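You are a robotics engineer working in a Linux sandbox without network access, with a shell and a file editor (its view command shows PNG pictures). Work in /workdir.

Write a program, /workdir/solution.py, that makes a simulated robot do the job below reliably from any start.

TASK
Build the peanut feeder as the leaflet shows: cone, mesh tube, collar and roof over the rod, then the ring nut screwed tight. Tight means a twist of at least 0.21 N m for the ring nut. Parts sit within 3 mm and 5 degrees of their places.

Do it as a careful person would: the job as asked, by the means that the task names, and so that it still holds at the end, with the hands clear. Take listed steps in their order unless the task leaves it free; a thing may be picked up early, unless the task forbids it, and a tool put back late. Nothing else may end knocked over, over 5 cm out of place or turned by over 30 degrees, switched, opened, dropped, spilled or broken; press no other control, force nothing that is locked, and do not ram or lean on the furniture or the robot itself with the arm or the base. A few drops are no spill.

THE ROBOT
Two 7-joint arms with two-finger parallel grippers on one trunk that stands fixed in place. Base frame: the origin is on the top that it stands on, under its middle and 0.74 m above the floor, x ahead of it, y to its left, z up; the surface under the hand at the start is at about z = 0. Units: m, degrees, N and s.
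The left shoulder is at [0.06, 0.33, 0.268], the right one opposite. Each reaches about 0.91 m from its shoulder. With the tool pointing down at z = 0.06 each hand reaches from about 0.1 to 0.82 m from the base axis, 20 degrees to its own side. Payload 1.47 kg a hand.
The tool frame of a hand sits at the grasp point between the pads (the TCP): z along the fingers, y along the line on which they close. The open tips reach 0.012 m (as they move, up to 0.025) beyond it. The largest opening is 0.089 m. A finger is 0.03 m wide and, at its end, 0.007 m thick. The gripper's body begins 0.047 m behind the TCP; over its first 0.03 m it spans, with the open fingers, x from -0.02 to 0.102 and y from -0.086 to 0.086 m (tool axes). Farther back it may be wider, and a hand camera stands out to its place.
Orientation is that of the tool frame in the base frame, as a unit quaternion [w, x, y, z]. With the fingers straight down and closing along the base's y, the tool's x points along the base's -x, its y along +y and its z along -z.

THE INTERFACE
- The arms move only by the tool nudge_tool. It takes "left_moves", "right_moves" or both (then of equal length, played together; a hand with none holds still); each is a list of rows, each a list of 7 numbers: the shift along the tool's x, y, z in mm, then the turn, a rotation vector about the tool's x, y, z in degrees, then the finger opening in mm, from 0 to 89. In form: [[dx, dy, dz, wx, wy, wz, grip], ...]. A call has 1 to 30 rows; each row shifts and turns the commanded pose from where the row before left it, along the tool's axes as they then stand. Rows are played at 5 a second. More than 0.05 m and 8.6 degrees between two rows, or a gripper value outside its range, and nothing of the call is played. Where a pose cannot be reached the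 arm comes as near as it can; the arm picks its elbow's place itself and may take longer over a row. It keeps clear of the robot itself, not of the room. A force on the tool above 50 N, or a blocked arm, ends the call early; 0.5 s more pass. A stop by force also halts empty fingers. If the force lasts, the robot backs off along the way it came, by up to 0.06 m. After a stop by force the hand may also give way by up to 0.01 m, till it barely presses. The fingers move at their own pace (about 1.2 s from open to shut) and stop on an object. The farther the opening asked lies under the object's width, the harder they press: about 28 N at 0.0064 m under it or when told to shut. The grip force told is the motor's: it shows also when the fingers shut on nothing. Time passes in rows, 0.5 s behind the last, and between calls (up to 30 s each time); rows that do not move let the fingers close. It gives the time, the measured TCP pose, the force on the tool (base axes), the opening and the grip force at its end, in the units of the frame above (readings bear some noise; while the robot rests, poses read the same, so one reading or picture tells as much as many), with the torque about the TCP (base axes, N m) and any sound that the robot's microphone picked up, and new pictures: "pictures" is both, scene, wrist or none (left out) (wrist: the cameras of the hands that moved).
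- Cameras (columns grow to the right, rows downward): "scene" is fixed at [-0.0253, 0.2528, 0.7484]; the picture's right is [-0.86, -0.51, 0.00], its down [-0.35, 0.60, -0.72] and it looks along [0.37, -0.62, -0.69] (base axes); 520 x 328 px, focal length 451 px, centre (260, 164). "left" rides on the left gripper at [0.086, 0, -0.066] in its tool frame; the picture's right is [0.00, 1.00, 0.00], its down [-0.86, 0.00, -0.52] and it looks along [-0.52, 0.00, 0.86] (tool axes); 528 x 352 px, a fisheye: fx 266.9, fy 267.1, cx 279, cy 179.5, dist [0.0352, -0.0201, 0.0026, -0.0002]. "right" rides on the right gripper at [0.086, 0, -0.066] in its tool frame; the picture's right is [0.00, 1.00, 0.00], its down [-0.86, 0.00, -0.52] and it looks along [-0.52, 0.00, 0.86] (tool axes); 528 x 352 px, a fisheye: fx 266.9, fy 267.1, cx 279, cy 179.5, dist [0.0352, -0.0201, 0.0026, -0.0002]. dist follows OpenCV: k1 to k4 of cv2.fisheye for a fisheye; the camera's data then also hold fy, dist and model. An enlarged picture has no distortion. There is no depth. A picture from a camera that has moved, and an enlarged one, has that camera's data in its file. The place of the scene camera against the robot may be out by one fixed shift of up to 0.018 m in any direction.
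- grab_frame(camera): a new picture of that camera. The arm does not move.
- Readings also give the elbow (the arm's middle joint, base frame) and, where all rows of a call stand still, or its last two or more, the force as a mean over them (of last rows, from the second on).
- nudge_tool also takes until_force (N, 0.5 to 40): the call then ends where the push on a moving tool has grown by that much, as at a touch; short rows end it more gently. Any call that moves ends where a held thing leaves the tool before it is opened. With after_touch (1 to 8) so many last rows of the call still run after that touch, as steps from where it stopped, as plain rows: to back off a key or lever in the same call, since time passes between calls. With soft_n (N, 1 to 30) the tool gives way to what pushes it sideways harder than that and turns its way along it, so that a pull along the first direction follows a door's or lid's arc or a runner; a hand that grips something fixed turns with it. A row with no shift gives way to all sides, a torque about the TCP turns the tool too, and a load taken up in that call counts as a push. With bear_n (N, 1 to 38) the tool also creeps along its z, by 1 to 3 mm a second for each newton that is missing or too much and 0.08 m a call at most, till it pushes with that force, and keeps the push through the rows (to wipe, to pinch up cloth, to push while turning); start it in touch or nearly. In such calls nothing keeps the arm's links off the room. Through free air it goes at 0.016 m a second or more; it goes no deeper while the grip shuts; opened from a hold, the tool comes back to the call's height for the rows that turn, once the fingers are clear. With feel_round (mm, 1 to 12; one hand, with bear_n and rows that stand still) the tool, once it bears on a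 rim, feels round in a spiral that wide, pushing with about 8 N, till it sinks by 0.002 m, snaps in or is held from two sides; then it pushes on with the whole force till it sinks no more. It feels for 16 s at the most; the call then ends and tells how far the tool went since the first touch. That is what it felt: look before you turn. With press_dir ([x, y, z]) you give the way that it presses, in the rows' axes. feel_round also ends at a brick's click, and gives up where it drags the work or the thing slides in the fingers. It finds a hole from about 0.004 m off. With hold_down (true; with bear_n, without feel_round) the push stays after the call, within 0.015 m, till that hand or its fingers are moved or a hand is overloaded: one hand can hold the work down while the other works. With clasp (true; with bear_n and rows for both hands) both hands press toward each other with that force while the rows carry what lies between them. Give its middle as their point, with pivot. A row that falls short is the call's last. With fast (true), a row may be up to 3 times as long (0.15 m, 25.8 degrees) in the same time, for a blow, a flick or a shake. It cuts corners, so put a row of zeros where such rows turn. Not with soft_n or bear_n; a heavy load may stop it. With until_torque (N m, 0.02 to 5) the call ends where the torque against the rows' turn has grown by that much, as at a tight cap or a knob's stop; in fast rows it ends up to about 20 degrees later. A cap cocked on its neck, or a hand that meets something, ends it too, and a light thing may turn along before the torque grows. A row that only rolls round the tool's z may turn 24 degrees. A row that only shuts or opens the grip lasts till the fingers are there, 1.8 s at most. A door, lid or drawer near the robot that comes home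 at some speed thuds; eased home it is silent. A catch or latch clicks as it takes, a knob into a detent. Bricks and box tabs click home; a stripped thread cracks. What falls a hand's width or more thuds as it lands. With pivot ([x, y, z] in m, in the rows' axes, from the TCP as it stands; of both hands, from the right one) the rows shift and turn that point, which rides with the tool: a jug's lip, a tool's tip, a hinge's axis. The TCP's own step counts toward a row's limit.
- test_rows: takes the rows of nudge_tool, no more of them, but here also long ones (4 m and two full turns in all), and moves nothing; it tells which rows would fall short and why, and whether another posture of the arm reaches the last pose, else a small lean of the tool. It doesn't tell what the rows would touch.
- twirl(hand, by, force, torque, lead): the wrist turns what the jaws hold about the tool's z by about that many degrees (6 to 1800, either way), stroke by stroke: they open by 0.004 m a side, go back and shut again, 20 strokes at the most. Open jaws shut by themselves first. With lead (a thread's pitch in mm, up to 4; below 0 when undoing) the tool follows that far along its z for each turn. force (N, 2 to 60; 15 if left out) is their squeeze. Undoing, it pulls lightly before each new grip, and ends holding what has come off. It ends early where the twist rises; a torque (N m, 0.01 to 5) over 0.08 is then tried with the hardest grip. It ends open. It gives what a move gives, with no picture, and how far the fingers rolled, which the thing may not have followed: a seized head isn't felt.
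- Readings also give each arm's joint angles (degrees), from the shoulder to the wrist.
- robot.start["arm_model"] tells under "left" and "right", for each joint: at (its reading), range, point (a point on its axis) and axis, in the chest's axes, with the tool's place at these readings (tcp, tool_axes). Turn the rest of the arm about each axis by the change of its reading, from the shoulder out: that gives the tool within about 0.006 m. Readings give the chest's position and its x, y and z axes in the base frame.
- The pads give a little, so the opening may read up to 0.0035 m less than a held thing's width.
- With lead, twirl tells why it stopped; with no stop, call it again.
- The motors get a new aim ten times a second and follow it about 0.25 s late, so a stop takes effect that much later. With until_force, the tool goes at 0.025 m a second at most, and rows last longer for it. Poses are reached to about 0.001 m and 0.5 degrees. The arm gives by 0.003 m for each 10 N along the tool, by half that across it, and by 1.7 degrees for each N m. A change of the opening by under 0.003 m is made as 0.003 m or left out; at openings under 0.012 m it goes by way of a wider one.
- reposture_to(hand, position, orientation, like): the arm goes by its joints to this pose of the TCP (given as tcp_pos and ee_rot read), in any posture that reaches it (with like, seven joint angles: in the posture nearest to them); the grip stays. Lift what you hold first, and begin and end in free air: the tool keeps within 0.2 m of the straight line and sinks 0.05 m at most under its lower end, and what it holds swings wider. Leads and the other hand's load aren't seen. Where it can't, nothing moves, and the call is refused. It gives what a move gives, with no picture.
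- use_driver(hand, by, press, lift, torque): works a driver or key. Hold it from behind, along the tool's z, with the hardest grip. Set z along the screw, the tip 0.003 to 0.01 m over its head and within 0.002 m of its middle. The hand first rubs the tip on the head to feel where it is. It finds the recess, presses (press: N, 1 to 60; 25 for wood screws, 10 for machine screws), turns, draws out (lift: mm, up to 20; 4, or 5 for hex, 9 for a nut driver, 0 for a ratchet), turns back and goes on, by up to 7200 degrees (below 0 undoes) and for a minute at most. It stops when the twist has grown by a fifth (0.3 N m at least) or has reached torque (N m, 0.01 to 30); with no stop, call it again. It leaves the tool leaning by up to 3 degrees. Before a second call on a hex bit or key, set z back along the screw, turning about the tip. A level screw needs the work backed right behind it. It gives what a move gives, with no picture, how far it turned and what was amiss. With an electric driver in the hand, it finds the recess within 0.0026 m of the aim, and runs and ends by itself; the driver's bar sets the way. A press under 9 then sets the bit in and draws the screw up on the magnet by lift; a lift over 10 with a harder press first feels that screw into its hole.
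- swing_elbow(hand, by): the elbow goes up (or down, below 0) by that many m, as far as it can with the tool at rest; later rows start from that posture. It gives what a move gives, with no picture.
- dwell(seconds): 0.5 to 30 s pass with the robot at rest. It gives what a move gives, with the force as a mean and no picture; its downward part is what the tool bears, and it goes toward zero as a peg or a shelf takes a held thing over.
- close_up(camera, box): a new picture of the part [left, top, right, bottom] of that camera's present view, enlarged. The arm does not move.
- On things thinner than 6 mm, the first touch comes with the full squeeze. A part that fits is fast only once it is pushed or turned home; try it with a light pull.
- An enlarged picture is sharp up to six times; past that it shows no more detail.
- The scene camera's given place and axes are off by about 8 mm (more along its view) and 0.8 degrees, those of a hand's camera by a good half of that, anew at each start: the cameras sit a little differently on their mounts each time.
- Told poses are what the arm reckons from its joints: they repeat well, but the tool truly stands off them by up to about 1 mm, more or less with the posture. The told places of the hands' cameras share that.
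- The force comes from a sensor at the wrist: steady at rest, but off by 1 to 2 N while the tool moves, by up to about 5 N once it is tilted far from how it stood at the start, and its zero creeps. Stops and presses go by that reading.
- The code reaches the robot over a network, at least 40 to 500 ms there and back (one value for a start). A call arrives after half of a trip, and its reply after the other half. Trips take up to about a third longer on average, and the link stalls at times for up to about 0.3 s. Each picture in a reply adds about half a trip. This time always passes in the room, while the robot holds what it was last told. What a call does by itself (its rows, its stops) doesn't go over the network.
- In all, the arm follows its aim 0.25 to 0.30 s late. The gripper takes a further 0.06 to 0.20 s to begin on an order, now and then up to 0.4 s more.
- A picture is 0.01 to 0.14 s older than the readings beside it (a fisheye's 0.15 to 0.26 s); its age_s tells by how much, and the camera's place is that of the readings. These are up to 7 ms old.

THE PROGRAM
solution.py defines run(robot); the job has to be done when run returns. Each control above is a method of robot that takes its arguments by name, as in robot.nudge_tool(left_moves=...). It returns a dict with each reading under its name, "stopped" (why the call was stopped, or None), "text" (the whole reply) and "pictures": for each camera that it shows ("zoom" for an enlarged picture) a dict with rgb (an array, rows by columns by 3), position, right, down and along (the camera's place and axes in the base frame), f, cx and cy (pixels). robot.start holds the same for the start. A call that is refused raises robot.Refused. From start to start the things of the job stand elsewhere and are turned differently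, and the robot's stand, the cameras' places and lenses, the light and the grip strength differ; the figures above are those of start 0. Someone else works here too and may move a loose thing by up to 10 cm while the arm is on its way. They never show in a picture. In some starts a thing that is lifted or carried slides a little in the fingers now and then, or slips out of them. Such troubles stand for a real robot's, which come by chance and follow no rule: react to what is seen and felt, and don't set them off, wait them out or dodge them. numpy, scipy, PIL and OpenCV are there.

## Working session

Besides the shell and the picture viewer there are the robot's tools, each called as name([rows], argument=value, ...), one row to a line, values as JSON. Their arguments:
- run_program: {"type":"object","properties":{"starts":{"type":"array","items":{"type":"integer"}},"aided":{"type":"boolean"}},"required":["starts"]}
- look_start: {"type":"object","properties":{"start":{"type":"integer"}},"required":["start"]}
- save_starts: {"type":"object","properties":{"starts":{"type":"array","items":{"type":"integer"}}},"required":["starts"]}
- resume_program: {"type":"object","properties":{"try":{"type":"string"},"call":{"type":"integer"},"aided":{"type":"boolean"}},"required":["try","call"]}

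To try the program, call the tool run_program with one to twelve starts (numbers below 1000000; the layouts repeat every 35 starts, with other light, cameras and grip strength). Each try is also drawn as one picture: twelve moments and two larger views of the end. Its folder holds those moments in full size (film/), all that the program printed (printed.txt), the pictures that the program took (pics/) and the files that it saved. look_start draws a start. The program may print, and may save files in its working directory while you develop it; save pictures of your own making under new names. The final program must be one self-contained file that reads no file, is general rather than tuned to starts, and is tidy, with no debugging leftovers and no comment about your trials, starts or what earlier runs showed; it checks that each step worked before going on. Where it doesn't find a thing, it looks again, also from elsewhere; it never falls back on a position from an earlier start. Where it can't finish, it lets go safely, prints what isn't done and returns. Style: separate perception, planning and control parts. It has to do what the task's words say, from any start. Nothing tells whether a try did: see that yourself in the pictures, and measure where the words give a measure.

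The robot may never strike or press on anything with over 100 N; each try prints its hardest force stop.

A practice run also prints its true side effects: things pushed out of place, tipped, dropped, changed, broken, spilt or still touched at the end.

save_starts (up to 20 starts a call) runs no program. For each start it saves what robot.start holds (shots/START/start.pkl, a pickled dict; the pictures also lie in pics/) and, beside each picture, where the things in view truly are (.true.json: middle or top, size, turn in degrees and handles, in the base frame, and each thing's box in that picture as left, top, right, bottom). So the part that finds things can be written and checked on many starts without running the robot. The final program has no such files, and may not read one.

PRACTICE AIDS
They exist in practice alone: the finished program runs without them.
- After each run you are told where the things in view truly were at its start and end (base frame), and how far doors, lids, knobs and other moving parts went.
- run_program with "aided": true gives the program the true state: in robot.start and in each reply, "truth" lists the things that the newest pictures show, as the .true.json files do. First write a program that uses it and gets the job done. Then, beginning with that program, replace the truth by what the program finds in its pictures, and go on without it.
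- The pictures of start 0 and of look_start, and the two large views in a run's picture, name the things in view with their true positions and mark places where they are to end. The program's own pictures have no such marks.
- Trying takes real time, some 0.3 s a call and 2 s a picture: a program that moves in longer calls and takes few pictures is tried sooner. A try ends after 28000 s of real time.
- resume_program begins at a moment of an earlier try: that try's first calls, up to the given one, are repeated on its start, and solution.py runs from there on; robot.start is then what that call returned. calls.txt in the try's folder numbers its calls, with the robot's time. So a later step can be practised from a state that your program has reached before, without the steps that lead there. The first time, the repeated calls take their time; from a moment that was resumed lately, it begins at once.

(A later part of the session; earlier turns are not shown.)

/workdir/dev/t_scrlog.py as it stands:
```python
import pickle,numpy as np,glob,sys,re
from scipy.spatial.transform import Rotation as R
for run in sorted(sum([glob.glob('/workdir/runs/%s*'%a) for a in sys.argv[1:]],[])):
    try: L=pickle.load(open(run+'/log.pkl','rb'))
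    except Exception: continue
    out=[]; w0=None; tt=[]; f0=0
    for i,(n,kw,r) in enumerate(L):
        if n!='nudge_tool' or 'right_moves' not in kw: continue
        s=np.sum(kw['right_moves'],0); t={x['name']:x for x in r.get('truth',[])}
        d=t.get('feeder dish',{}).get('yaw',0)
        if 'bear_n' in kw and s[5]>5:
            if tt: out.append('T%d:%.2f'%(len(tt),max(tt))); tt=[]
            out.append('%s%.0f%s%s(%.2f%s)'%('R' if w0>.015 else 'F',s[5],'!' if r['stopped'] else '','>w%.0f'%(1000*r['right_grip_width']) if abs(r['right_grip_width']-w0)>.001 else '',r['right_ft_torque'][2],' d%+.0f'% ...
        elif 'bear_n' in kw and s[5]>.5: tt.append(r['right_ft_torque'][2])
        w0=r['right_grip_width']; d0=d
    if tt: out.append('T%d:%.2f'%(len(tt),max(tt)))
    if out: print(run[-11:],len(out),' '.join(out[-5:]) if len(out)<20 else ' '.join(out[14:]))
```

run_program(starts=[12,22,3,21,5,11], aided=true)

```text
start 12: the program ran to its end; ended at 1090 s after 550 calls; force stops 0; side effects: none; picture: runs/035_start12/film.png
truly, at the start (base frame, m): feeder dish middle [0.295, -0.16, 0.079], turned -155.0 degrees; feeder cone middle [0.534, 0.125, 0.017], turned 123.0 degrees; mesh tube middle [0.222, -0.002, 0.055], turned -141.0 degrees; tube collar middle [0.241, -0.404, 0.012], turned -36.0 degrees; feeder roof middle [0.373, -0.375, 0.018], turned 85.0 degrees; ring nut middle [0.223, -0.316, 0.007], turned -114.0 degrees; peanut feeder leaflet middle [0.564, -0.159, 0.133], turned -87.0 degrees
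truly, at the end (base frame, m): feeder dish middle [0.355, -0.225, 0.079], turned 145.0 degrees; feeder cone middle [0.355, -0.225, 0.021], turned -142.0 degrees; mesh tube middle [0.355, -0.225, 0.059], turned 111.0 degrees; tube collar middle [0.355, -0.225, 0.118], turned -156.0 degrees; feeder roof middle [0.355, -0.225, 0.132], turned -19.0 degrees; ring nut middle [0.355, -0.225, 0.17], turned 76.0 degrees; peanut feeder leaflet middle [0.564, -0.159, 0.133], turned -87.0 degrees; bending pin middle [0.315, 0.558, 0.028], turned -90.0 degrees; bending jig leaflet middle [0.639, 0.45, 0.133], turned -90.0 degrees; brass roller middle [0.385, 0.586, 0.028], turned -90.0 degrees; brass roller middle [0.45, 0.586, 0.028], turned -90.0 degrees
Trying again to measure the dish: the dish is not where it was.
Trying again to put on the ring nut: the ring nut slipped out of the fingers.
Trying again to put on the ring nut: the fingers missed the ring nut.
Trying again to put on the ring nut: the arm does not get where it should.
Trying again to put on the ring nut: the ring nut slipped out of the fingers.
Trying again to put on the ring nut: the ring nut slipped out of the fingers.
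Trying again to put on the ring nut: the ring nut slipped out of the fingers.
Trying again to put on the ring nut: the ring nut slipped out of the fingers.
Trying again to put on the ring nut: the ring nut slipped out of the fingers.
The feeder is built; the nut was tightened with 0.39 N m.

start 22: the program ran to its end; ended at 806 s after 430 calls; force stops 0; side effects: none; picture: runs/035_start22/film.png
truly, at the start (base frame, m): feeder dish middle [0.188, -0.229, 0.079], turned 88.0 degrees; feeder cone middle [0.146, 0.026, 0.017], turned 166.0 degrees; mesh tube middle [0.23, -0.018, 0.055], turned 65.0 degrees; tube collar middle [0.42, -0.115, 0.012], turned 1.0 degrees; feeder roof middle [0.386, -0.282, 0.018], turned 1.0 degrees; ring nut middle [0.165, -0.382, 0.007], turned -149.0 degrees; peanut feeder leaflet middle [0.599, -0.05, 0.133], turned -90.0 degrees
truly, at the end (base frame, m): feeder dish middle [0.187, -0.229, 0.079], turned 88.0 degrees; feeder cone middle [0.187, -0.228, 0.021], turned 65.0 degrees; mesh tube middle [0.187, -0.228, 0.059], turned 110.0 degrees; tube collar middle [0.188, -0.229, 0.118], turned 1.0 degrees; feeder roof middle [0.188, -0.228, 0.132], turned 167.0 degrees; ring nut middle [0.187, -0.229, 0.174], turned 156.0 degrees; bending jig leaflet middle [0.589, 0.5, 0.133], turned -90.0 degrees; peanut feeder leaflet middle [0.599, -0.05, 0.133], turned -90.0 degrees
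Trying again to put on the cone: the cone slipped out of the fingers.
Trying again to put on the roof: the roof slipped out of the fingers.
Trying again to put on the ring nut: the hand did not get through (fell short).
Trying again to put on the ring nut: the ring nut slipped out of the fingers.
Trying again to tighten the nut: no room for the arm.
Trying again to tighten the nut: no room for the arm.
Trying again to tighten the nut: no room for the arm.
Trying again to tighten the nut: no room for the arm.
Trying again to tighten the nut: no room for the arm.
Trying again to tighten the nut: no room for the arm.
Trying again to tighten the nut: no room for the arm.
Trying again to tighten the nut: no room for the arm.
Trying again to tighten the nut: no room for the arm.
Trying again to tighten the nut: no room for the arm.
Trying again to tighten the nut: no room for the arm.
Trying again to tighten the nut: no room for the arm.
Trying again to tighten the nut: no room for the arm.
Trying again to tighten the nut: no room for the arm.
Trying again to tighten the nut: no room for the arm.
Trying again to tighten the nut: no room for the arm.
Trying again to tighten the nut: no room for the arm.
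Trying again to tighten the nut: no room for the arm.
Trying again to tighten the nut: no room for the arm.
Trying again to tighten the nut: no room for the arm.
Stopped: could not tighten the nut. Not done: tighten the nut.

start 3: the program ran to its end; ended at 703 s after 388 calls; force stops 0; side effects: none; picture: runs/035_start3/film.png
truly, at the start (base frame, m): feeder dish middle [0.183, -0.182, 0.079], turned -94.0 degrees; feeder cone middle [0.383, -0.266, 0.017], turned 6.0 degrees; mesh tube middle [0.342, -0.173, 0.055], turned -157.0 degrees; tube collar middle [0.342, -0.579, 0.012], turned 64.0 degrees; feeder roof middle [0.423, -0.398, 0.018], turned 61.0 degrees; ring nut middle [0.253, -0.571, 0.007], turned 8.0 degrees; peanut feeder leaflet middle [0.635, -0.188, 0.133], turned -92.0 degrees
truly, at the end (base frame, m): feeder dish middle [0.187, -0.184, 0.079], turned 145.0 degrees; feeder cone middle [0.187, -0.184, 0.021], turned -31.0 degrees; mesh tube middle [0.186, -0.185, 0.059], turned 117.0 degrees; tube collar middle [0.187, -0.185, 0.118], turned -147.0 degrees; feeder roof middle [0.186, -0.184, 0.132], turned -61.0 degrees; ring nut middle [0.187, -0.184, 0.17], turned 119.0 degrees; bending pin middle [0.315, 0.458, 0.028], turned -90.0 degrees; brass roller middle [0.385, 0.486, 0.028], turned -90.0 degrees; bending pin middle [0.315, 0.508, 0.028], turned -90.0 degrees; brass roller middle [0.45, 0.486, 0.028], turned -90.0 degrees; bending jig leaflet middle [0.639, 0.35, 0.133], turned -90.0 degrees; wire guide middle [0.36, 0.605, 0.025], turned -90.0 degrees; stop block middle [0.3, 0.605, 0.025], turned -90.0 degrees; bow former middle [0.435, 0.61, 0.028], turned -90.0 degrees
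Trying again to put on the mesh tube: the mesh tube is not where it was.
Trying again to put on the ring nut: the ring nut slipped out of the fingers.
The feeder is built; the nut was tightened with 0.32 N m.

start 21: the program ran to its end; ended at 633 s after 272 calls; force stops 0; side effects: none; picture: runs/035_start21/film.png
truly, at the start (base frame, m): feeder dish middle [0.233, -0.273, 0.079], turned -100.0 degrees; feeder cone middle [0.294, -0.085, 0.017], turned 112.0 degrees; mesh tube middle [0.395, -0.129, 0.055], turned -94.0 degrees; tube collar middle [0.171, -0.09, 0.012], turned 135.0 degrees; feeder roof middle [0.447, -0.394, 0.018], turned -66.0 degrees; ring nut middle [0.45, -0.252, 0.007], turned 31.0 degrees; peanut feeder leaflet middle [0.64, -0.133, 0.133], turned -90.0 degrees
truly, at the end (base frame, m): feeder dish middle [0.233, -0.273, 0.079], turned -100.0 degrees; feeder cone middle [0.233, -0.273, 0.021], turned 52.0 degrees; mesh tube middle [0.14, -0.411, 0.027], turned -24.0 degrees; tube collar middle [0.171, -0.09, 0.012], turned 135.0 degrees; feeder roof middle [0.447, -0.394, 0.018], turned -66.0 degrees; ring nut middle [0.45, -0.252, 0.007], turned 31.0 degrees; bending pin middle [0.315, 0.558, 0.028], turned -90.0 degrees; bending jig leaflet middle [0.639, 0.45, 0.133], turned -90.0 degrees; brass roller middle [0.385, 0.586, 0.028], turned -90.0 degrees; brass roller middle [0.45, 0.586, 0.028], turned -90.0 degrees; bending pin middle [0.315, 0.608, 0.028], turned -90.0 degrees
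Trying again to put on the mesh tube: the dish is not where it was.
Trying again to put on the mesh tube: the dish is not where it was.
Trying again to put on the mesh tube: the dish is not where it was.
Trying again to put on the mesh tube: the dish is not where it was.
Trying again to put on the mesh tube: the mesh tube is not where it was.
Trying again to put on the mesh tube: no room for the arm.
Trying again to put on the mesh tube: the dish is not where it was.
Trying again to put on the mesh tube: the dish is not where it was.
Trying again to put on the mesh tube: the dish is not where it was.
Trying again to put on the mesh tube: the dish is not where it was.
Trying again to put on the mesh tube: the mesh tube slipped out of the fingers.
Trying again to put on the mesh tube: no room for the arm.
Trying again to put on the mesh tube: no room for the arm.
Trying again to put on the mesh tube: no room for the arm.
Trying again to put on the mesh tube: no room for the arm.
Trying again to put on the mesh tube: no room for the arm.
Trying again to put on the mesh tube: no room for the arm.
Trying again to put on the mesh tube: no room for the arm.
Trying again to put on the mesh tube: no room for the arm.
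Trying again to put on the mesh tube: no room for the arm.
Stopped: could not put on the mesh tube. Not done: put on the mesh tube, put on the collar, put on the roof, put on the ring nut, tighten the nut.

start 5: the program ran to its end; ended at 520 s after 316 calls; force stops 0; side effects: none; picture: runs/035_start5/film.png
truly, at the start (base frame, m): feeder dish middle [0.4, -0.401, 0.079], turned 31.0 degrees; feeder cone middle [0.25, -0.169, 0.017], turned 20.0 degrees; mesh tube middle [0.417, -0.234, 0.055], turned -126.0 degrees; tube collar middle [0.423, -0.606, 0.012], turned -113.0 degrees; feeder roof middle [0.196, -0.392, 0.018], turned 31.0 degrees; ring nut middle [0.286, -0.668, 0.007], turned -117.0 degrees; peanut feeder leaflet middle [0.64, -0.291, 0.133], turned -89.0 degrees; bending jig leaflet middle [0.639, 0.25, 0.133], turned -90.0 degrees
truly, at the end (base frame, m): feeder dish middle [0.348, -0.424, 0.079], turned -62.0 degrees; feeder cone middle [0.348, -0.424, 0.021], turned -148.0 degrees; mesh tube middle [0.348, -0.424, 0.059], turned -69.0 degrees; tube collar middle [0.348, -0.424, 0.118], turned 168.0 degrees; feeder roof middle [0.348, -0.424, 0.132], turned -153.0 degrees; ring nut middle [0.348, -0.424, 0.17], turned -134.0 degrees; bending pin middle [0.315, 0.358, 0.028], turned -90.0 degrees; brass roller middle [0.385, 0.386, 0.028], turned -90.0 degrees; bending pin middle [0.315, 0.408, 0.028], turned -90.0 degrees; brass roller middle [0.45, 0.386, 0.028], turned -90.0 degrees; wire guide middle [0.36, 0.505, 0.025], turned -90.0 degrees; stop block middle [0.3, 0.505, 0.025], turned -90.0 degrees; bow former middle [0.435, 0.51, 0.028], turned -90.0 degrees; bending jig leaflet middle [0.639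, 0.25, 0.133], turned -90.0 degrees
Trying again to put on the cone: the dish is not where it was.
The feeder is built; the nut was tightened with 0.40 N m.

start 11: the program ran to its end; ended at 663 s after 348 calls; force stops 0; side effects: none; picture: runs/035_start11/film.png
truly, at the start (base frame, m): feeder dish middle [0.4, -0.228, 0.079], turned -128.0 degrees; feeder cone middle [0.183, 0.042, 0.017], turned -62.0 degrees; mesh tube middle [0.22, -0.061, 0.055], turned 169.0 degrees; tube collar middle [0.242, -0.207, 0.012], turned 107.0 degrees; feeder roof middle [0.395, -0.448, 0.018], turned -2.0 degrees; ring nut middle [0.234, -0.376, 0.007], turned -88.0 degrees; peanut feeder leaflet middle [0.619, -0.11, 0.133], turned -91.0 degrees
truly, at the end (base frame, m): feeder dish middle [0.401, -0.232, 0.079], turned -161.0 degrees; feeder cone middle [0.401, -0.233, 0.021], turned 176.0 degrees; mesh tube middle [0.401, -0.232, 0.059], turned -13.0 degrees; tube collar middle [0.4, -0.232, 0.118], turned -107.0 degrees; feeder roof middle [0.4, -0.232, 0.132], turned -5.0 degrees; ring nut middle [0.401, -0.232, 0.17], turned -64.0 degrees; peanut feeder leaflet middle [0.619, -0.11, 0.133], turned -91.0 degrees; bending pin middle [0.315, 0.558, 0.028], turned -90.0 degrees; bending jig leaflet middle [0.639, 0.45, 0.133], turned -90.0 degrees; brass roller middle [0.385, 0.586, 0.028], turned -90.0 degrees; brass roller middle [0.45, 0.586, 0.028], turned -90.0 degrees; bending pin middle [0.315, 0.608, 0.028], turned -90.0 degrees
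Trying again to put on the mesh tube: the mesh tube slipped out of the fingers.
The feeder is built; the nut was tightened with 0.33 N m.
```

```bash
cd /workdir && python3 dev/t_scrlog.py 035 | cut -c1-220; grep -n "NOWAY\|run_down\|meet_ring" runs/035_start22/dbg.txt | head -30 | cut -c1-230; cat dev/nw.py
```

```text
035_start11 19 R89(0.02 d-1) F90(0.03 d-8) R90(0.02 d-6) F89!(-0.07 d-7) T12:0.37
035_start12 18 F90(0.00) R90(0.00) F90(0.00) R90!(-0.07) T16:0.37
/035_start3 19 F90(0.03 d-5) R90(0.03 d-3) F90(0.04 d-3) R90!(-0.07) T11:0.32
/035_start5 18 F89(0.04) R90(0.05) F90(0.04 d-5) R90!(-0.03 d-5) T16:0.45
496:[372] NOWAY from [  0.217  -0.07    0.275 259.941 -35.38   -0.028] [ -18.   44.  106.  112.  -30.  118. -159.] min cost 305.3 [  0.187  -0.227   0.253 135.      0.      0.   ]
503:[375] NOWAY from [  0.217  -0.069   0.276 259.968 -34.94    0.011] [ -18.   44.  106.  112.  -30.  118. -159.] min cost 305.3 [  0.187  -0.227   0.253 135.      0.      0.   ]
510:[378] NOWAY from [  0.217  -0.069   0.276 259.968 -34.94    0.011] [ -18.   44.  106.  112.  -30.  118. -159.] min cost 305.3 [  0.187  -0.228   0.252 135.      0.      0.   ]
517:[381] NOWAY from [  0.218  -0.069   0.276 259.968 -34.94    0.011] [ -18.   44.  106.  112.  -30.  118. -159.] min cost 305.3 [  0.187  -0.228   0.252 135.      0.      0.   ]
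524:[384] NOWAY from [  0.217  -0.07    0.275 259.968 -34.94    0.011] [ -18.   44.  107.  112.  -30.  118. -159.] min cost 305.3 [  0.187  -0.228   0.252 135.      0.      0.   ]
531:[387] NOWAY from [  0.217  -0.069   0.276 259.964 -34.786  -0.003] [ -18.   44.  106.  112.  -30.  118. -159.] min cost 305.3 [  0.187  -0.227   0.252 135.      0.      0.   ]
538:[390] NOWAY from [  0.217  -0.069   0.275 259.947 -35.425  -0.539] [ -18.   44.  106.  111.  -30.  118. -159.] min cost 305.3 [  0.187  -0.228   0.252 135.      0.      0.   ]
545:[393] NOWAY from [  0.217  -0.07    0.276 259.858 -34.768   0.199] [ -18.   44.  107.  112.  -30.  118. -159.] min cost 305.3 [  0.187  -0.227   0.252 135.      0.      0.   ]
552:[396] NOWAY from [  0.217  -0.069   0.276 259.858 -34.768   0.199] [ -18.   44.  106.  112.  -30.  118. -159.] min cost 305.3 [  0.187  -0.227   0.252 135.      0.      0.   ]
559:[399] NOWAY from [  0.217  -0.069   0.275 259.892 -35.394  -0.182] [ -18.   44.  106.  111.  -30.  118. -159.] min cost 305.3 [  0.187  -0.228   0.253 135.      0.      0.   ]
566:[402] NOWAY from [  0.217  -0.069   0.275 259.885 -34.838   0.283] [ -18.   44.  106.  112.  -30.  118. -159.] min cost 305.3 [  0.187  -0.228   0.252 135.      0.      0.   ]
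573:[405] NOWAY from [  0.217  -0.07    0.276 259.894 -34.883  -0.227] [ -18.   44.  107.  112.  -30.  118. -159.] min cost 305.3 [  0.187  -0.228   0.253 135.      0.      0.   ]
580:[408] NOWAY from [  0.217  -0.069   0.276 259.858 -35.279   0.245] [ -18.   43.  106.  111.  -30.  118. -159.] min cost 305.3 [  0.187  -0.227   0.253 135.      0.      0.   ]
587:[411] NOWAY from [  0.217  -0.069   0.274 259.894 -34.883  -0.227] [ -18.   44.  106.  112.  -30.  118. -159.] min cost 305.3 [  0.187  -0.227   0.253 135.      0.      0.   ]
594:[414] NOWAY from [  0.217  -0.069   0.276 259.894 -34.883  -0.227] [ -18.   44.  106.  112.  -30.  118. -159.] min cost 305.3 [  0.187  -0.227   0.253 135.      0.      0.   ]
601:[417] NOWAY from [  0.217  -0.069   0.275 259.942 -35.256   0.218] [ -18.   43.  106.  111.  -30.  118. -159.] min cost 305.2 [  0.187  -0.228   0.253 135.      0.      0.   ]
608:[420] NOWAY from [  0.217  -0.07    0.276 259.858 -34.768   0.199] [ -18.   44.  107.  112.  -30.  118. -159.] min cost 305.3 [  0.187  -0.227   0.253 135.      0.      0.   ]
615:[423] NOWAY from [  0.217  -0.069   0.275 259.924 -35.107  -0.13 ] [ -18.   44.  106.  112.  -30.  118. -159.] min cost 305.3 [  0.187  -0.228   0.253 135.      0.      0.   ]
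622:[426] NOWAY from [  0.217  -0.069   0.275 259.924 -35.107  -0.13 ] [ -18.   44.  106.  112.  -30.  118. -159.] min cost 305.3 [  0.187  -0.228   0.253 135.      0.      0.   ]
629:[429] NOWAY from [  0.217  -0.069   0.275 259.924 -35.107  -0.13 ] [ -18.   44.  106.  112.  -30.  118. -159.] min cost 305.3 [  0.187  -0.228   0.253 135.      0.      0.   ]
import sys; from bench import *
np.set_printoptions(precision=3,suppress=True,linewidth=170)
def state(g,k=0):
    run=runs(g)[-1]; d=pickle.load(open(run+'/noway.pkl','rb'))[k]; st=pickle.load(open(run+'/log.pkl','rb'))[0][2]; F=lambda f:S.Frame(*f)
    room=S.Room(*d['walls'],[S.Leaflet(F(f),w) for f,w in d['leaflets']],d['bare'],{SH[n]:F(f) for n,f in d['places'].items()},[(SH[n],h) for n,h in d['stack']])
    o,n,f=d['load']; return S.Planner(S.ArmModel(st,'right'),room),d,S.Load(o,n and SH[n],f and F(f)),[SH[n] for n in d['touching']]
def why(pl,q,way,load,touch=()):
    rec={}; f=pl.slacks
    def g(q,load,touching=(),floor=0):
        r=f(q,load,touching,floor)
        for k,v in r.items(): rec[k]=min(rec.get(k,1),v.min())
        return r
    pl.slacks=g; q2,l=pl.play(q,way[None],load,touch); del pl.slacks
    return q2[0],{'least':round(1000*l[0]),**{k:round(1000*v) for k,v in rec.items() if v<.005}}
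if __name__=='__main__':
    pl,d,load,touch=state(sys.argv[1]); q,start=d['q'],d['start']
    print({k:round(1000*v[0]) for k,v in pl.slacks(q[None],load).items()})
    for i in np.argsort(d['costs'])[:3]:
        st=d['stretches'][i]; print('cost %.1f'%d['costs'][i],st[0],st[-1])
        for w in list(pl.ways(start,st[0],load))[::7]:
            q2,r=why(pl,q,w,load); print('   ',r,np.degrees(q2).round(),why(pl,q2,S.yawed(st,w[-1,3]-st[0,3]),load,touch)[1])
```

```bash
cd /workdir && grep -v "fit <lambda>" runs/035_start21/dbg.txt | sed -n '95,175p' | cut -c1-200
```

```text
[78] arrived; joint miss 0 [  8. -16.  19. 115.   3. 105.  -5.]
[80] route to [172.0, -421.0, 310.0, -39.0, 0.0, 0.0] cost 0.8 min 0.8 total 1.1  cpu 26
[81]    nudge travel<view<find 16  t 181.2 p [172.7, -421.5, 310.0] F [0.3, 0.1, -0.7] Tz 0.01 w 55.7  
[81] arrived; joint miss 1 [-24. -70.  -7. 149.  -6. 101.  11.]
[83] route to [219.0, 8.0, 295.0, -30.0, 35.0, 0.0] cost 1.8 min 1.4 total 2.0  cpu 28
[84]    nudge travel<lay_aside<put_on 25  t 189.2 p [219.5, 7.8, 293.8] F [1.4, -1.6, -0.7] Tz -0.06 w 54.9  
[85] arrived; joint miss 1 [  1. -21.  37. 126.  44.  90.  57.]
[86]    nudge lower<lay_aside<put_on 30 {'until_force': 3} t 196.4 p [217.9, 8.3, 145.3] F [1.1, -1.4, 0.1] Tz -0.06 w 54.9  
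[87]    nudge lower<lay_aside<put_on 5 {'until_force': 3} t 198.3 p [219.1, 7.5, 119.8] F [1.4, -1.6, -0.1] Tz -0.06 w 54.9  
[88]    nudge lower<lay_aside<put_on 30 {'until_force': 3} t 201.9 p [218.8, 7.9, 114.1] F [1.3, -1.3, 0.8] Tz -0.03 w 54.9 stopped in row 14 (right hand): the force on the tool changed by as much as 
[89]    nudge set_fingers<release<lay_aside 1  t 203.3 p [218.8, 7.9, 114.1] F [1.4, -1.6, 0.3] Tz -0.06 w 71.1  
[90]    nudge rise<lay_aside<put_on 5  t 205.2 p [233.8, -0.6, 191.9] F [1.2, -1.4, -0.2] Tz -0.05 w 71.1  
[90] route to [211.0, 1.0, 310.0, 65.0, 0.0, 0.0] cost 0.0 min 0.0 total 0.1  cpu 28
[91]    nudge travel<view<find 18  t 210.1 p [211.5, 0.0, 310.0] F [-0.1, 0.4, -0.2] Tz 0.0 w 71.1  
[91] arrived; joint miss 0 [ 19. -29.  36. 125.  18.  80. -17.]
[94] route to [272.0, 28.0, 191.0, 15.0, 35.0, 0.0] cost 1.2 min 1.2 total 1.3  cpu 38
[95]    nudge travel<hover_over<pick 12  t 224.7 p [272.7, 28.4, 190.6] F [-0.1, -1.1, -0.7] Tz -0.09 w 75.9  
[96] arrived; joint miss 7 [ 10.  20.  44. 106.   8.  87.  38.]
[98]    nudge go<pick<fetch 2 {'until_force': 10} t 228.5 p [243.9, 20.9, 148.8] F [0.2, -1.0, -0.5] Tz -0.08 w 75.9  
[100]    nudge go<pick<fetch 1  t 230.4 p [233.4, 17.3, 133.0] F [0.1, -1.2, -0.8] Tz -0.1 w 75.9  
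[101]    nudge go<reach_in<pick 7 {'until_force': 8} t 232.7 p [216.2, 12.3, 107.4] F [0.0, -1.3, -0.9] Tz -0.11 w 75.9  
[102]    nudge reach_in<pick<fetch 1  t 233.8 p [216.7, 12.6, 108.6] F [0.3, -1.2, -0.6] Tz -0.1 w 75.9  
[103]    nudge set_fingers<pick<fetch 1  t 236.1 p [216.6, 12.6, 108.6] F [0.4, -1.3, -0.5] Tz -0.1 w 54.9  
[104]    nudge rise<travel<view 11  t 239.4 p [216.7, 12.8, 295.5] F [0.0, -1.3, -1.1] Tz -0.11 w 54.9  
[104] route to [431.0, -220.0, 297.0, 15.0, 35.0, 0.0] cost 0.8 min 0.8 total 0.9  cpu 39
[105]    nudge travel<view<view_feeder 16  t 243.7 p [431.5, -219.9, 297.5] F [0.1, -0.9, -0.9] Tz -0.07 w 54.9  
[105] arrived; joint miss 2 [-12.  15.  32.  90.  -4. 113.   7.]
[107] PRINT Trying again to put on the mesh tube: the dish is not where it was.
[107] route to [322.0, -244.0, 398.0, 18.0, 12.0, 0.0] cost 1.6 min 1.6 total 1.6  cpu 40
[108]    nudge travel<view<find 8  t 247.5 p [322.0, -244.6, 397.8] F [0.2, -0.4, -1.1] Tz -0.01 w 54.9  
[108] arrived; joint miss 4 [-15. -30.  22. 112.   8. 107. -13.]
[109] route to [310.0, -181.0, 326.0, 31.0, 25.0, 0.0] cost 2.1 min 2.1 total 2.1  cpu 40
[110]    nudge travel<view<find 6  t 250.5 p [310.0, -181.1, 325.4] F [-0.3, -0.4, -1.3] Tz -0.01 w 54.9  
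[110] arrived; joint miss 1 [ -9. -19.  34. 115.   6. 106. -10.]
[112] route to [172.0, -421.0, 310.0, -39.0, 0.0, 0.0] cost 0.8 min 0.8 total 0.9  cpu 41
[113]    nudge travel<view<find 16  t 256.4 p [171.5, -421.3, 311.7] F [-0.1, 0.0, -0.1] Tz 0.01 w 54.9  
[113] arrived; joint miss 1 [-39. -69.  -0. 149.  -0. 100.   0.]
[115] route to [431.0, -220.0, 297.0, 15.0, 35.0, 0.0] cost 0.8 min 0.8 total 0.9  cpu 42
[116]    nudge travel<view<view_feeder 22  t 263.3 p [430.6, -220.1, 298.5] F [-0.2, -1.2, -1.1] Tz -0.1 w 54.9  
[116] arrived; joint miss 3 [-11.  14.  32.  90.  -4. 112.   6.]
[118] PRINT Trying again to put on the mesh tube: the dish is not where it was.
[118] route to [322.0, -244.0, 398.0, 18.0, 12.0, 0.0] cost 1.6 min 1.6 total 1.6  cpu 42
[119]    nudge travel<view<find 8  t 267.2 p [321.9, -244.2, 396.7] F [-0.4, 0.0, -0.5] Tz 0.0 w 54.9  
[119] arrived; joint miss 1 [-17. -30.  24. 112.   9. 107. -14.]
[120] route to [310.0, -181.0, 326.0, 31.0, 25.0, 0.0] cost 2.1 min 2.1 total 2.1  cpu 43
[121]    nudge travel<view<find 6  t 270.3 p [309.9, -181.4, 326.4] F [-0.5, -0.7, -1.2] Tz -0.02 w 54.9  
[121] arrived; joint miss 1 [-12. -19.  36. 115.   7. 106. -11.]
[123] route to [172.0, -421.0, 310.0, -39.0, 0.0, 0.0] cost 0.8 min 0.8 total 0.9  cpu 43
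[124]    nudge travel<view<find 16  t 276.0 p [172.0, -420.8, 311.5] F [0.1, 0.3, -0.1] Tz 0.0 w 54.9  
[124] arrived; joint miss 1 [-40. -69.   0. 149.   0. 100.  -0.]
[126] route to [309.0, -408.0, 296.0, 30.0, 35.0, 0.0] cost 1.4 min 1.4 total 1.6  cpu 45
[127]    nudge travel<lay_aside<put_on 16  t 282.4 p [308.7, -407.9, 295.4] F [-0.8, -0.8, -0.9] Tz -0.03 w 54.9  
[128] arrived; joint miss 0 [-19. -20.  16. 126. -14. 102. -34.]
[129]    nudge lower<lay_aside<put_on 30 {'until_force': 3} t 289.6 p [308.9, -407.5, 144.7] F [-0.7, -0.8, -1.0] Tz -0.02 w 54.9  
[130]    nudge lower<lay_aside<put_on 5 {'until_force': 3} t 291.4 p [309.1, -408.0, 121.2] F [-0.5, -1.2, -0.9] Tz -0.06 w 54.9  
[131]    nudge lower<lay_aside<put_on 30 {'until_force': 3} t 297.1 p [308.6, -408.2, 108.5] F [-0.4, -0.9, -0.2] Tz -0.05 w 54.9 stopped in row 24 (right hand): the force on the tool changed by as mu
[132]    nudge set_fingers<release<lay_aside 1  t 298.5 p [308.6, -408.2, 108.4] F [-0.7, -0.9, -0.2] Tz -0.03 w 71.1  
[133]    nudge rise<lay_aside<put_on 5  t 300.4 p [323.5, -399.9, 192.4] F [-0.4, -0.9, -0.2] Tz -0.04 w 71.1  
[133] route to [295.0, -407.0, 310.0, -18.0, 0.0, 0.0] cost 0.0 min 0.0 total 0.1  cpu 45
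[134]    nudge travel<view<find 13  t 304.1 p [295.5, -407.0, 309.4] F [0.0, 0.0, 0.0] Tz 0.0 w 71.1  
[134] arrived; joint miss 0 [-27. -47.   6. 141.   4.  85.  -5.]
[136] route to [365.0, -394.0, 191.0, 15.0, 35.0, 0.0] cost 1.2 min 1.2 total 1.3  cpu 50
[137]    nudge travel<hover_over<pick 11  t 313.3 p [364.5, -394.2, 189.9] F [-0.5, -1.4, -0.4] Tz -0.1 w 75.9  
[138] arrived; joint miss 1 [-19.  -0.  16. 124. -10.  90. -16.]
[140]    nudge go<pick<fetch 2 {'until_force': 10} t 317.2 p [335.8, -402.2, 149.1] F [0.1, -1.2, -0.5] Tz -0.1 w 75.9  
[142] PRINT Trying again to put on the mesh tube: the mesh tube is not where it was.
[143]    nudge rise<travel<view 3  t 322.6 p [352.8, -398.0, 191.1] F [0.2, -1.0, -1.2] Tz -0.09 w 75.9  
[143] route to [295.0, -408.0, 310.0, -18.0, 0.0, 0.0] cost 0.0 min 0.0 total 0.1  cpu 54
[144]    nudge travel<view<find 11  t 325.8 p [295.2, -407.6, 310.8] F [-0.2, 0.2, 0.1] Tz 0.01 w 75.9  
[144] arrived; joint miss 0 [-28. -47.   6. 141.   4.  86.  -5.]
[146] NOWAY from [  0.295  -0.408   0.311 -18.529   0.113  -0.018] [-28. -47.   6. 141.   4.  86.  -5.] min cost 322.6 [   0.207   -0.316    0.189 -171.98    15.       0.   ]
[146] PRINT Trying again to put on the mesh tube: no room for the arm.
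[146] route to [351.0, -298.0, 306.0, 6.0, 12.0, 0.0] cost 0.8 min 0.8 total 0.8  cpu 61
[147]    nudge travel<view<find 8  t 336.5 p [350.5, -297.2, 305.6] F [0.0, -0.7, -0.1] Tz -0.01 w 75.9  
[147] arrived; joint miss 1 [-17. -28.  18. 128.   7.  91.  -8.]
[149] route to [388.0, -313.0, 191.0, 15.0, 35.0, 0.0] cost 1.2 min 1.2 total 1.3  cpu 66
[150]    nudge travel<hover_over<pick 7  t 344.9 p [387.7, -313.1, 189.8] F [-0.2, -1.7, -0.5] Tz -0.13 w 75.9  
[151] arrived; joint miss 1 [-16.   5.  23. 118.  -6.  92.  -6.]
[153]    nudge go<pick<fetch 2 {'until_force': 10} t 348.7 p [359.6, -320.1, 149.8] F [-0.1, -1.2, -0.6] Tz -0.1 w 75.9  
[155]    nudge go<pick<fetch 1  t 350.6 p [348.7, -323.7, 131.8] F [0.2, -1.4, -0.7] Tz -0.12 w 75.9  
[156]    nudge go<reach_in<pick 6 {'until_force': 8} t 352.7 p [332.6, -327.1, 108.1] F [0.1, -1.2, -0.7] Tz -0.1 w 75.9  
```

```bash
cd /workdir && awk -F'[][]' '$2>=104 && $2<=118' runs/035_start21/dbg.txt | cut -c1-170; cat dev/vf.py | head -30; cd dev; python3 vf.py 035_start21:107
```

```text
[104]    nudge rise<travel<view 11  t 239.4 p [216.7, 12.8, 295.5] F [0.0, -1.3, -1.1] Tz -0.11 w 54.9  
[104] route to [431.0, -220.0, 297.0, 15.0, 35.0, 0.0] cost 0.8 min 0.8 total 0.9  cpu 39
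[105]    nudge travel<view<view_feeder 16  t 243.7 p [431.5, -219.9, 297.5] F [0.1, -0.9, -0.9] Tz -0.07 w 54.9  
[105] arrived; joint miss 2 [-12.  15.  32.  90.  -4. 113.   7.]
[107] fit <lambda> dish [233.0, -272.5, 0.0] match 0.00 err [0.0, 0.5, 0.0] tilt 0.0/0
[107] PRINT Trying again to put on the mesh tube: the dish is not where it was.
[107] route to [322.0, -244.0, 398.0, 18.0, 12.0, 0.0] cost 1.6 min 1.6 total 1.6  cpu 40
[108]    nudge travel<view<find 8  t 247.5 p [322.0, -244.6, 397.8] F [0.2, -0.4, -1.1] Tz -0.01 w 54.9  
[108] arrived; joint miss 4 [-15. -30.  22. 112.   8. 107. -13.]
[109] route to [310.0, -181.0, 326.0, 31.0, 25.0, 0.0] cost 2.1 min 2.1 total 2.1  cpu 40
[110]    nudge travel<view<find 6  t 250.5 p [310.0, -181.1, 325.4] F [-0.3, -0.4, -1.3] Tz -0.01 w 54.9  
[110] arrived; joint miss 1 [ -9. -19.  34. 115.   6. 106. -10.]
[112] fit <lambda> dish [253.6, -302.2, -0.0] match 0.04 err [20.6, -29.3, -0.0] tilt 0.0/0
[112] route to [172.0, -421.0, 310.0, -39.0, 0.0, 0.0] cost 0.8 min 0.8 total 0.9  cpu 41
[113]    nudge travel<view<find 16  t 256.4 p [171.5, -421.3, 311.7] F [-0.1, 0.0, -0.1] Tz 0.01 w 54.9  
[113] arrived; joint miss 1 [-39. -69.  -0. 149.  -0. 100.   0.]
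[115] fit <lambda> dish [232.9, -272.5, 0.1] match 0.82 err [0.1, 0.1, 0.1] tilt 0.3/0
[115] route to [431.0, -220.0, 297.0, 15.0, 35.0, 0.0] cost 0.8 min 0.8 total 0.9  cpu 42
[116]    nudge travel<view<view_feeder 22  t 263.3 p [430.6, -220.1, 298.5] F [-0.2, -1.2, -1.1] Tz -0.1 w 54.9  
[116] arrived; joint miss 3 [-11.  14.  32.  90.  -4. 112.   6.]
[118] fit <lambda> dish [232.9, -272.5, 0.0] match 0.00 err [-0.1, 0.5, 0.0] tilt 0.0/0
[118] PRINT Trying again to put on the mesh tube: the dish is not where it was.
[118] route to [322.0, -244.0, 398.0, 18.0, 12.0, 0.0] cost 1.6 min 1.6 total 1.6  cpu 42
# vf.py RUN:idx,idx ... : contact sheet of refitted fits
import sys; from bench import *
J=[]
for a in sys.argv[1:]:
    g,ids=a.split(':'); run=runs(g)[-1]; L,F=load(run); ids=[int(x) for x in ids.split(',')]
    J+=[(os.path.basename(run).replace('start',''),L,r) for r in {r['idx']:r for r in F if r['idx'] in ids}.values()]
size=400 if len(J)>6 else 520 if len(J)>4 else 700 if len(J)>1 else 900
sheet([tile(r,*refit(L,r)[:3],size,n) for n,L,r in J])
```

View /workdir/dev/a.png

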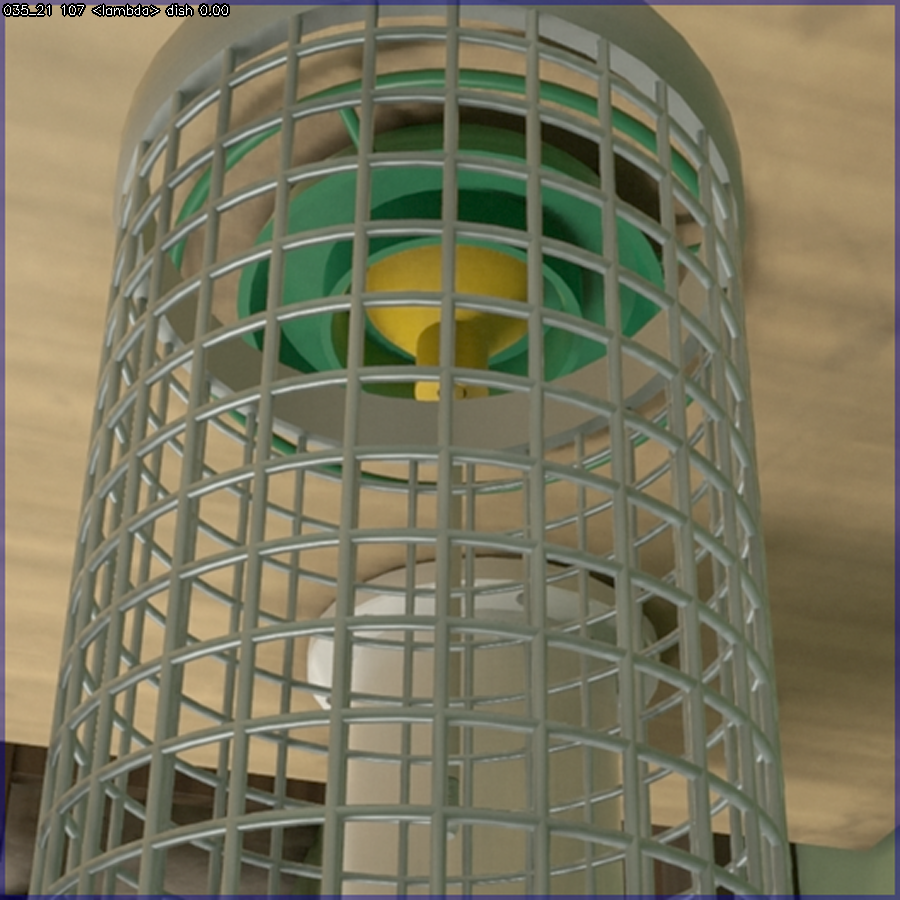

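```bash
cd /workdir && grep -n "NOWAY\|slipped" runs/035_start21/dbg.txt | head -5 | cut -c1-200; grep -v "fit <lambda>" runs/035_start21/dbg.txt | awk -F'[][]' '$2>=205 && $2<=232'  | cut -c1-190; cat src/30_fit.py | sed -n 1,200p
```

```text
242:[146] NOWAY from [  0.295  -0.408   0.311 -18.529   0.113  -0.018] [-28. -47.   6. 141.   4.  86.  -5.] min cost 322.6 [   0.207   -0.316    0.189 -171.98    15.       0.   ]
394:[244] PRINT Trying again to put on the mesh tube: the mesh tube slipped out of the fingers.
408:[247] NOWAY from [  0.294  -0.409   0.31  -18.529   0.132   0.095] [-20. -46.   1. 141.   1.  85.  -1.] min cost 322.4 [ 0.204 -0.262  0.191 66.278 35.     0.   ]
423:[250] NOWAY from [  0.143  -0.418   0.408 -45.645  -0.167   0.194] [-33. -64.  -4. 130.  -4. 114.   9.] min cost 323.6 [ 0.111 -0.473  0.188 65.292 -8.     0.   ]
438:[253] NOWAY from [  0.145  -0.417   0.409 -45.178  -0.212   0.088] [-33. -64.  -4. 129.  -3. 114.   9.] min cost 322.1 [ 0.207 -0.264  0.191 65.559 35.     0.   ]
[205]    nudge travel<view<find 8  t 455.5 p [321.4, -243.4, 397.0] F [0.3, -0.2, -0.9] Tz 0.0 w 55.2  
[205] arrived; joint miss 2 [ -6. -28.  17. 112.   6. 106.  -9.]
[206] route to [310.0, -181.0, 326.0, 31.0, 25.0, 0.0] cost 2.1 min 2.1 total 2.1  cpu 81
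[207]    nudge travel<view<find 6  t 458.5 p [309.7, -180.9, 327.2] F [0.0, -0.6, -1.1] Tz -0.03 w 55.2  
[207] arrived; joint miss 1 [ -0. -17.  27. 115.   4. 106.  -7.]
[209] route to [172.0, -421.0, 310.0, -39.0, 0.0, 0.0] cost 0.8 min 0.8 total 0.9  cpu 82
[210]    nudge travel<view<find 16  t 464.3 p [173.0, -422.2, 309.6] F [0.3, 0.0, -0.5] Tz 0.0 w 55.2  
[210] arrived; joint miss 1 [-32. -69.  -4. 149.  -3. 100.   6.]
[212] route to [432.0, -220.0, 297.0, 15.0, 35.0, 0.0] cost 0.8 min 0.8 total 1.0  cpu 83
[213]    nudge travel<view<view_feeder 22  t 471.5 p [431.8, -219.0, 296.7] F [-0.6, -0.9, -0.5] Tz -0.05 w 55.2  
[213] arrived; joint miss 1 [ -3.  14.  22.  90.  -2. 112.   5.]
[215] PRINT Trying again to put on the mesh tube: the dish is not where it was.
[215] route to [322.0, -244.0, 398.0, 18.0, 12.0, 0.0] cost 1.6 min 1.6 total 1.6  cpu 84
[216]    nudge travel<view<find 8  t 475.4 p [321.2, -244.0, 397.2] F [0.1, 0.1, -0.9] Tz 0.01 w 55.2  
[216] arrived; joint miss 0 [ -7. -28.  17. 112.   6. 107. -10.]
[217] route to [310.0, -181.0, 326.0, 31.0, 25.0, 0.0] cost 2.1 min 2.1 total 2.1  cpu 84
[218]    nudge travel<view<find 6  t 478.3 p [310.7, -181.2, 326.0] F [-0.1, -1.1, -0.7] Tz -0.04 w 55.2  
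[218] arrived; joint miss 1 [ -2. -17.  28. 115.   5. 105.  -7.]
[220] route to [172.0, -421.0, 310.0, -39.0, 0.0, 0.0] cost 0.8 min 0.8 total 0.9  cpu 85
[221]    nudge travel<view<find 16  t 484.0 p [172.7, -422.0, 310.9] F [0.1, -0.1, 0.1] Tz 0.02 w 55.2  
[221] arrived; joint miss 1 [-32. -69.  -3. 149.  -3. 100.   6.]
[223] route to [308.0, -407.0, 296.0, 45.0, 35.0, 0.0] cost 1.4 min 1.4 total 1.7  cpu 86
[224]    nudge travel<lay_aside<put_on 19  t 490.8 p [308.7, -406.6, 296.0] F [-1.0, -0.8, -0.8] Tz 0.02 w 55.2  
[225] arrived; joint miss 1 [ -4. -24.   8. 131. -20.  99. -42.]
[226]    nudge lower<lay_aside<put_on 30 {'until_force': 3} t 498.2 p [308.2, -407.1, 149.7] F [-0.7, -0.8, -0.8] Tz 0.01 w 55.2  
[227]    nudge lower<lay_aside<put_on 6 {'until_force': 3} t 500.2 p [308.3, -406.4, 120.1] F [-1.2, -0.8, -0.8] Tz 0.04 w 55.2  
[228]    nudge lower<lay_aside<put_on 30 {'until_force': 3} t 505.6 p [307.6, -406.4, 108.7] F [-0.9, -0.7, -0.2] Tz 0.01 w 55.2 stopped in row 23 (right hand): the force on the tool changed
[229]    nudge set_fingers<release<lay_aside 1  t 507.1 p [307.6, -406.3, 108.6] F [-1.2, -0.9, -0.5] Tz 0.03 w 71.1  
[230]    nudge rise<lay_aside<put_on 5  t 509.0 p [319.6, -394.4, 192.5] F [-0.9, -0.7, -0.6] Tz 0.02 w 71.1  
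[230] route to [294.0, -407.0, 310.0, -18.0, 0.0, 0.0] cost 0.0 min 0.0 total 0.2  cpu 86
[231]    nudge travel<view<find 14  t 512.9 p [294.5, -407.7, 309.9] F [0.0, -0.1, 0.1] Tz 0.01 w 71.1  
[231] arrived; joint miss 0 [-18. -46.  -0. 141.  -0.  85.   0.]


# ----------------------------------------------------------------------------------------------
# Perception: fitting outlines to pictures
# ----------------------------------------------------------------------------------------------

@dataclass
class Thing:
    """Shapes, each at a height above a common place, whose place a fit may change.

    `doubt` says by how much: three shifts and three turns, about the axes `axes`. After a fit,
    `match` (0 to 1) tells how well every picture bears out the silhouette that it shows best.
    """
    layers: list
    place: Frame
    doubt: tuple
    axes: np.ndarray = field(default_factory=lambda: np.eye(3))
    measured: tuple = None
    match: float = 0.0

    @property
    def matches(self):
        return self.match > self.layers[0][0].GOOD_MATCH

    def bodies(self):
        return [(shape, self.place @ Frame(height * UP)) for shape, height in self.layers]


def visible_outline(picture, shape, place, fellows, others):
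    """The outline without its hidden points, and how much of the silhouette that the `fellows` leave is in view."""
    points, outward, outer = shape.outline(place.inner(picture.camera.p))
    points, outward = place.outer(points), outward @ place.R.T

    def uncovered(bodies):
        hidden = [body.hides(frame.inner(picture.camera.p), frame.inner(points)) for body, frame in bodies]
        return ~np.any(hidden + [np.zeros(len(points), bool)], axis=0)

    bare = uncovered(fellows)
    seen = bare & uncovered(others) & (picture.sample(picture.free, picture.project(points)) > 0.99)
    return points[seen], outward[seen], outer[seen], np.sum(seen & outer) / max(np.sum(bare & outer), 1)


def find_edges(picture, material, uv, normals, outer, reach, pixel):
    """The likeliest edges along each normal: their offsets in pixels, and how clear they are (0 to 1).

    An edge is clear if it runs along the outline and has a calm side, unlike a wire of the mesh;
    on the silhouette, the material should also end there.
    """
    span = max(np.ceil(reach / pixel), 3)
    offsets = np.arange(-span, span + 0.1, 0.5)

    def sample(image, across, along=0):
        line = uv[:, None] + (offsets + across)[:, None] * normals[:, None]
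        return picture.sample(image, line + along * normals[:, None, ::-1] * [1, -1])

    step = np.linalg.norm(sample(picture.smooth, 1) - sample(picture.smooth, -1), axis=-1)
    crossing = np.linalg.norm(sample(picture.smooth, 0, 1) - sample(picture.smooth, 0, -1), axis=-1)
    busy, like = picture.busy(int(0.002 / pixel)), picture.material(material)
    noise = np.hypot(1.4 * crossing, 1.2 * np.minimum(sample(busy, -5), sample(busy, 5)))
    contrast = np.sqrt(np.maximum(step ** 2 - noise ** 2, 0)) / (np.linalg.norm(sample(picture.smooth, 0), axis=-1) + 40)
    ends = np.clip(np.maximum(sample(like, -3), sample(like, -1.5)) - 0.8 * sample(like, 3), 0, 1)
    clear = ramp(np.sqrt(contrast), 0.12, 0.36) * np.where(outer[:, None], 0.5 + 0.5 * ends, 0.6)
    clear *= sample(picture.free, -3) * sample(picture.free, 3)
    before, peak, after = step[:, :-2], step[:, 1:-1], step[:, 2:]
    clear = clear[:, 1:-1] * (peak >= before) * (peak > after)
    exact = offsets[1:-1] + 0.25 * (before - after) / np.minimum(before - 2 * peak + after, -1e-9)
    best = np.argsort(-clear, axis=1)[:, :5]
    return np.take_along_axis(exact, best, 1), np.take_along_axis(clear, best, 1)


@dataclass
class Edges:
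    """Outline points that move by `slopes @ x` pixels, and the edges that each of them may belong to."""
    slopes: np.ndarray
    offsets: np.ndarray
    clear: np.ndarray
    pixel_sizes: np.ndarray
    prior: np.ndarray

    def pixels(self, tolerance):
        return np.maximum(max(tolerance, 2.5e-4) / self.pixel_sizes, 0.6)

    def support(self, guesses, tolerance):
        misses = ((guesses @ self.slopes.T)[..., None] - self.offsets) / self.pixels(tolerance)[:, None]
        return self.clear / (1 + misses ** 2 / 2) ** 2

    def worth(self, guesses, tolerance):
        return self.support(guesses, tolerance).max(axis=2).sum(axis=1) - np.sum(guesses @ self.prior * guesses, axis=1)

    def equations(self, guesses, tolerance):
        """Normal equations that draw each point to its best edge."""
        support = self.support(guesses, tolerance)
        weights = 0.2 * support.max(axis=2) / self.pixels(tolerance) ** 2
        aims = self.offsets[np.arange(len(self.offsets)), support.argmax(axis=2)]
        return self.prior + (self.slopes.T * weights[:, None]) @ self.slopes, ((weights * aims) @ self.slopes)[..., None]

    def settle(self, guesses, tolerance):
        """Improve the guesses with a shrinking tolerance, dropping the worse ones on the way."""
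        for step, tolerance in enumerate(np.geomspace(tolerance, 2.5e-4, 9)):
            guesses = guesses[np.argsort(-self.support(guesses, tolerance).max(axis=2).sum(axis=1))[:max(120 >> step, 6)]]
            guesses = np.linalg.solve(*self.equations(guesses, tolerance))[..., 0]
        return guesses


class Fit:
    """Moves things and the camera's mount till their outlines lie on the pictures' edges.

    Unknowns: the mount (6); for each picture the arm's error (3) and a bias of its edges (1);
    for each thing its place (6). Turns are in radians here.
    """

    def __init__(self, things, pictures, mount, certainty, obstacles=()):
        self.things, self.pictures, self.mount, self.obstacles = things, pictures, mount, list(obstacles)
        self.first_places = [thing.place for thing in things]
        doubts = np.concatenate([np.ones(6)] + [[4e-4] * 3 + [0.25]] * len(pictures)
                                + [np.array(thing.doubt) * np.repeat([1, np.pi / 180], 3) + 1e-6 for thing in things])
        self.prior = np.diag(doubts ** -2.0)
        self.prior[:6, :6] = certainty
        self.x = np.zeros(len(doubts))
        self.information, self.score = self.prior, 0.0

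    def picture_columns(self, k):
        return slice(6 + 4 * k, 10 + 4 * k)

    def thing_columns(self, k):
        first = 6 + 4 * len(self.pictures) + 6 * k
        return slice(first, first + 6)

    @property
    def new_mount(self):
        return self.mount @ Frame(self.x[:3], turn(np.degrees(self.x[3:6])))

    @property
    def new_certainty(self):
        return np.linalg.inv(np.linalg.inv(self.information)[:6, :6])

    def apply(self):
        for k, picture in enumerate(self.pictures):
            picture.camera = (picture.told @ self.new_mount).shifted(self.x[self.picture_columns(k)][:3])
        for k, (thing, first) in enumerate(zip(self.things, self.first_places)):
            shift, spin = self.x[self.thing_columns(k)].reshape(2, 3) @ thing.axes.T
            thing.place = Frame(first.p + shift, turn(np.degrees(spin)) @ first.R)

    def sightings(self, reach):
        """For each outline in each picture: linear equations for its points, and the edges near them."""
        bodies = [(k, shape, frame) for k, thing in enumerate(self.things) for shape, frame in thing.bodies()]
        for (j, picture), (k, shape, frame) in itertools.product(enumerate(self.pictures), bodies):
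            thing, camera = self.things[k], picture.camera
            if thing.measured and shape not in thing.measured:
                continue
            fellows = [(s, f) for i, s, f in bodies if i == k and f is not frame]
            others = [(s, f) for i, s, f in bodies if i != k] + self.obstacles
            points, outward, outer, share = visible_outline(picture, shape, frame, fellows, others)
            if len(points) < 10:
                continue
            uv = picture.project(points)
            normals = unit(picture.project(points + 1e-4 * outward) - uv)
            pixel = picture.pixel_size(frame.p)
            offsets, clear = find_edges(picture, shape.material, uv, normals, outer, reach, pixel)
            slope = np.stack([np.sum((picture.project(points + 1e-5 * e) - uv) * normals, axis=1) / 1e-5
                              for e in np.eye(3)], axis=1)
            A = np.zeros((len(points), len(self.x)))
            A[:, :6] = -np.hstack([slope @ camera.R, np.cross(points - camera.p, slope) @ camera.R])
            A[:, self.thing_columns(k)] = np.hstack([slope @ thing.axes, np.cross(points - thing.place.p, slope) @ thing.axes])
            A[:, self.picture_columns(j)][:, :3] = -slope
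            offsets = offsets + (A @ self.x)[:, None]
            A[:, self.picture_columns(j)][:, 3] = outer
            yield (A, offsets, clear, np.full(len(points), pixel)), (j, k, share, outer)

    def run(self, reach, shifts=()):
        """Search widely, from many first guesses, and then twice more close to the best.

        `shifts` tells, where that is known, how to move each picture's camera so that the outlines fit.
        """
        for k, shift in enumerate(shifts):
            self.x[self.picture_columns(k)][:3] = shift
        matches = np.zeros((len(self.pictures), len(self.things)))
        drawn = np.random.default_rng(0).multivariate_normal(self.x, np.linalg.inv(self.prior), 800, method="cholesky")
        for guesses in (drawn, drawn[:0], drawn[:0]):
            self.apply()
            found = list(self.sightings(reach))
            if not found:
                break
            edges = Edges(*map(np.concatenate, zip(*(rows for rows, _ in found))), self.prior)
            guesses = np.vstack([edges.settle(guesses, 0.08 * reach), edges.settle(self.x[None], 0.25 * reach)])
            worth = edges.worth(guesses, 0)
            self.x, self.score = guesses[np.argmax(worth)], worth.max() / len(edges.offsets)
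            self.information = edges.equations(self.x[None], 0)[0][0]
            reach = max(reach / 4, 0.0015)
        for rows, (j, k, share, outer) in found:
            A, offsets, clear, pixel_sizes = rows
            support = Edges(A, offsets, ramp(clear, 0, 0.5), pixel_sizes, self.prior).support(self.x, 5e-4).max(axis=1)[outer]
            matches[j, k] = max(matches[j, k], support.sum() / max(len(support), 20) * ramp(share, 0.1, 0.25))
        for thing, match in zip(self.things, matches.min(axis=0)):
            thing.match = match
        self.apply()
        return self
```

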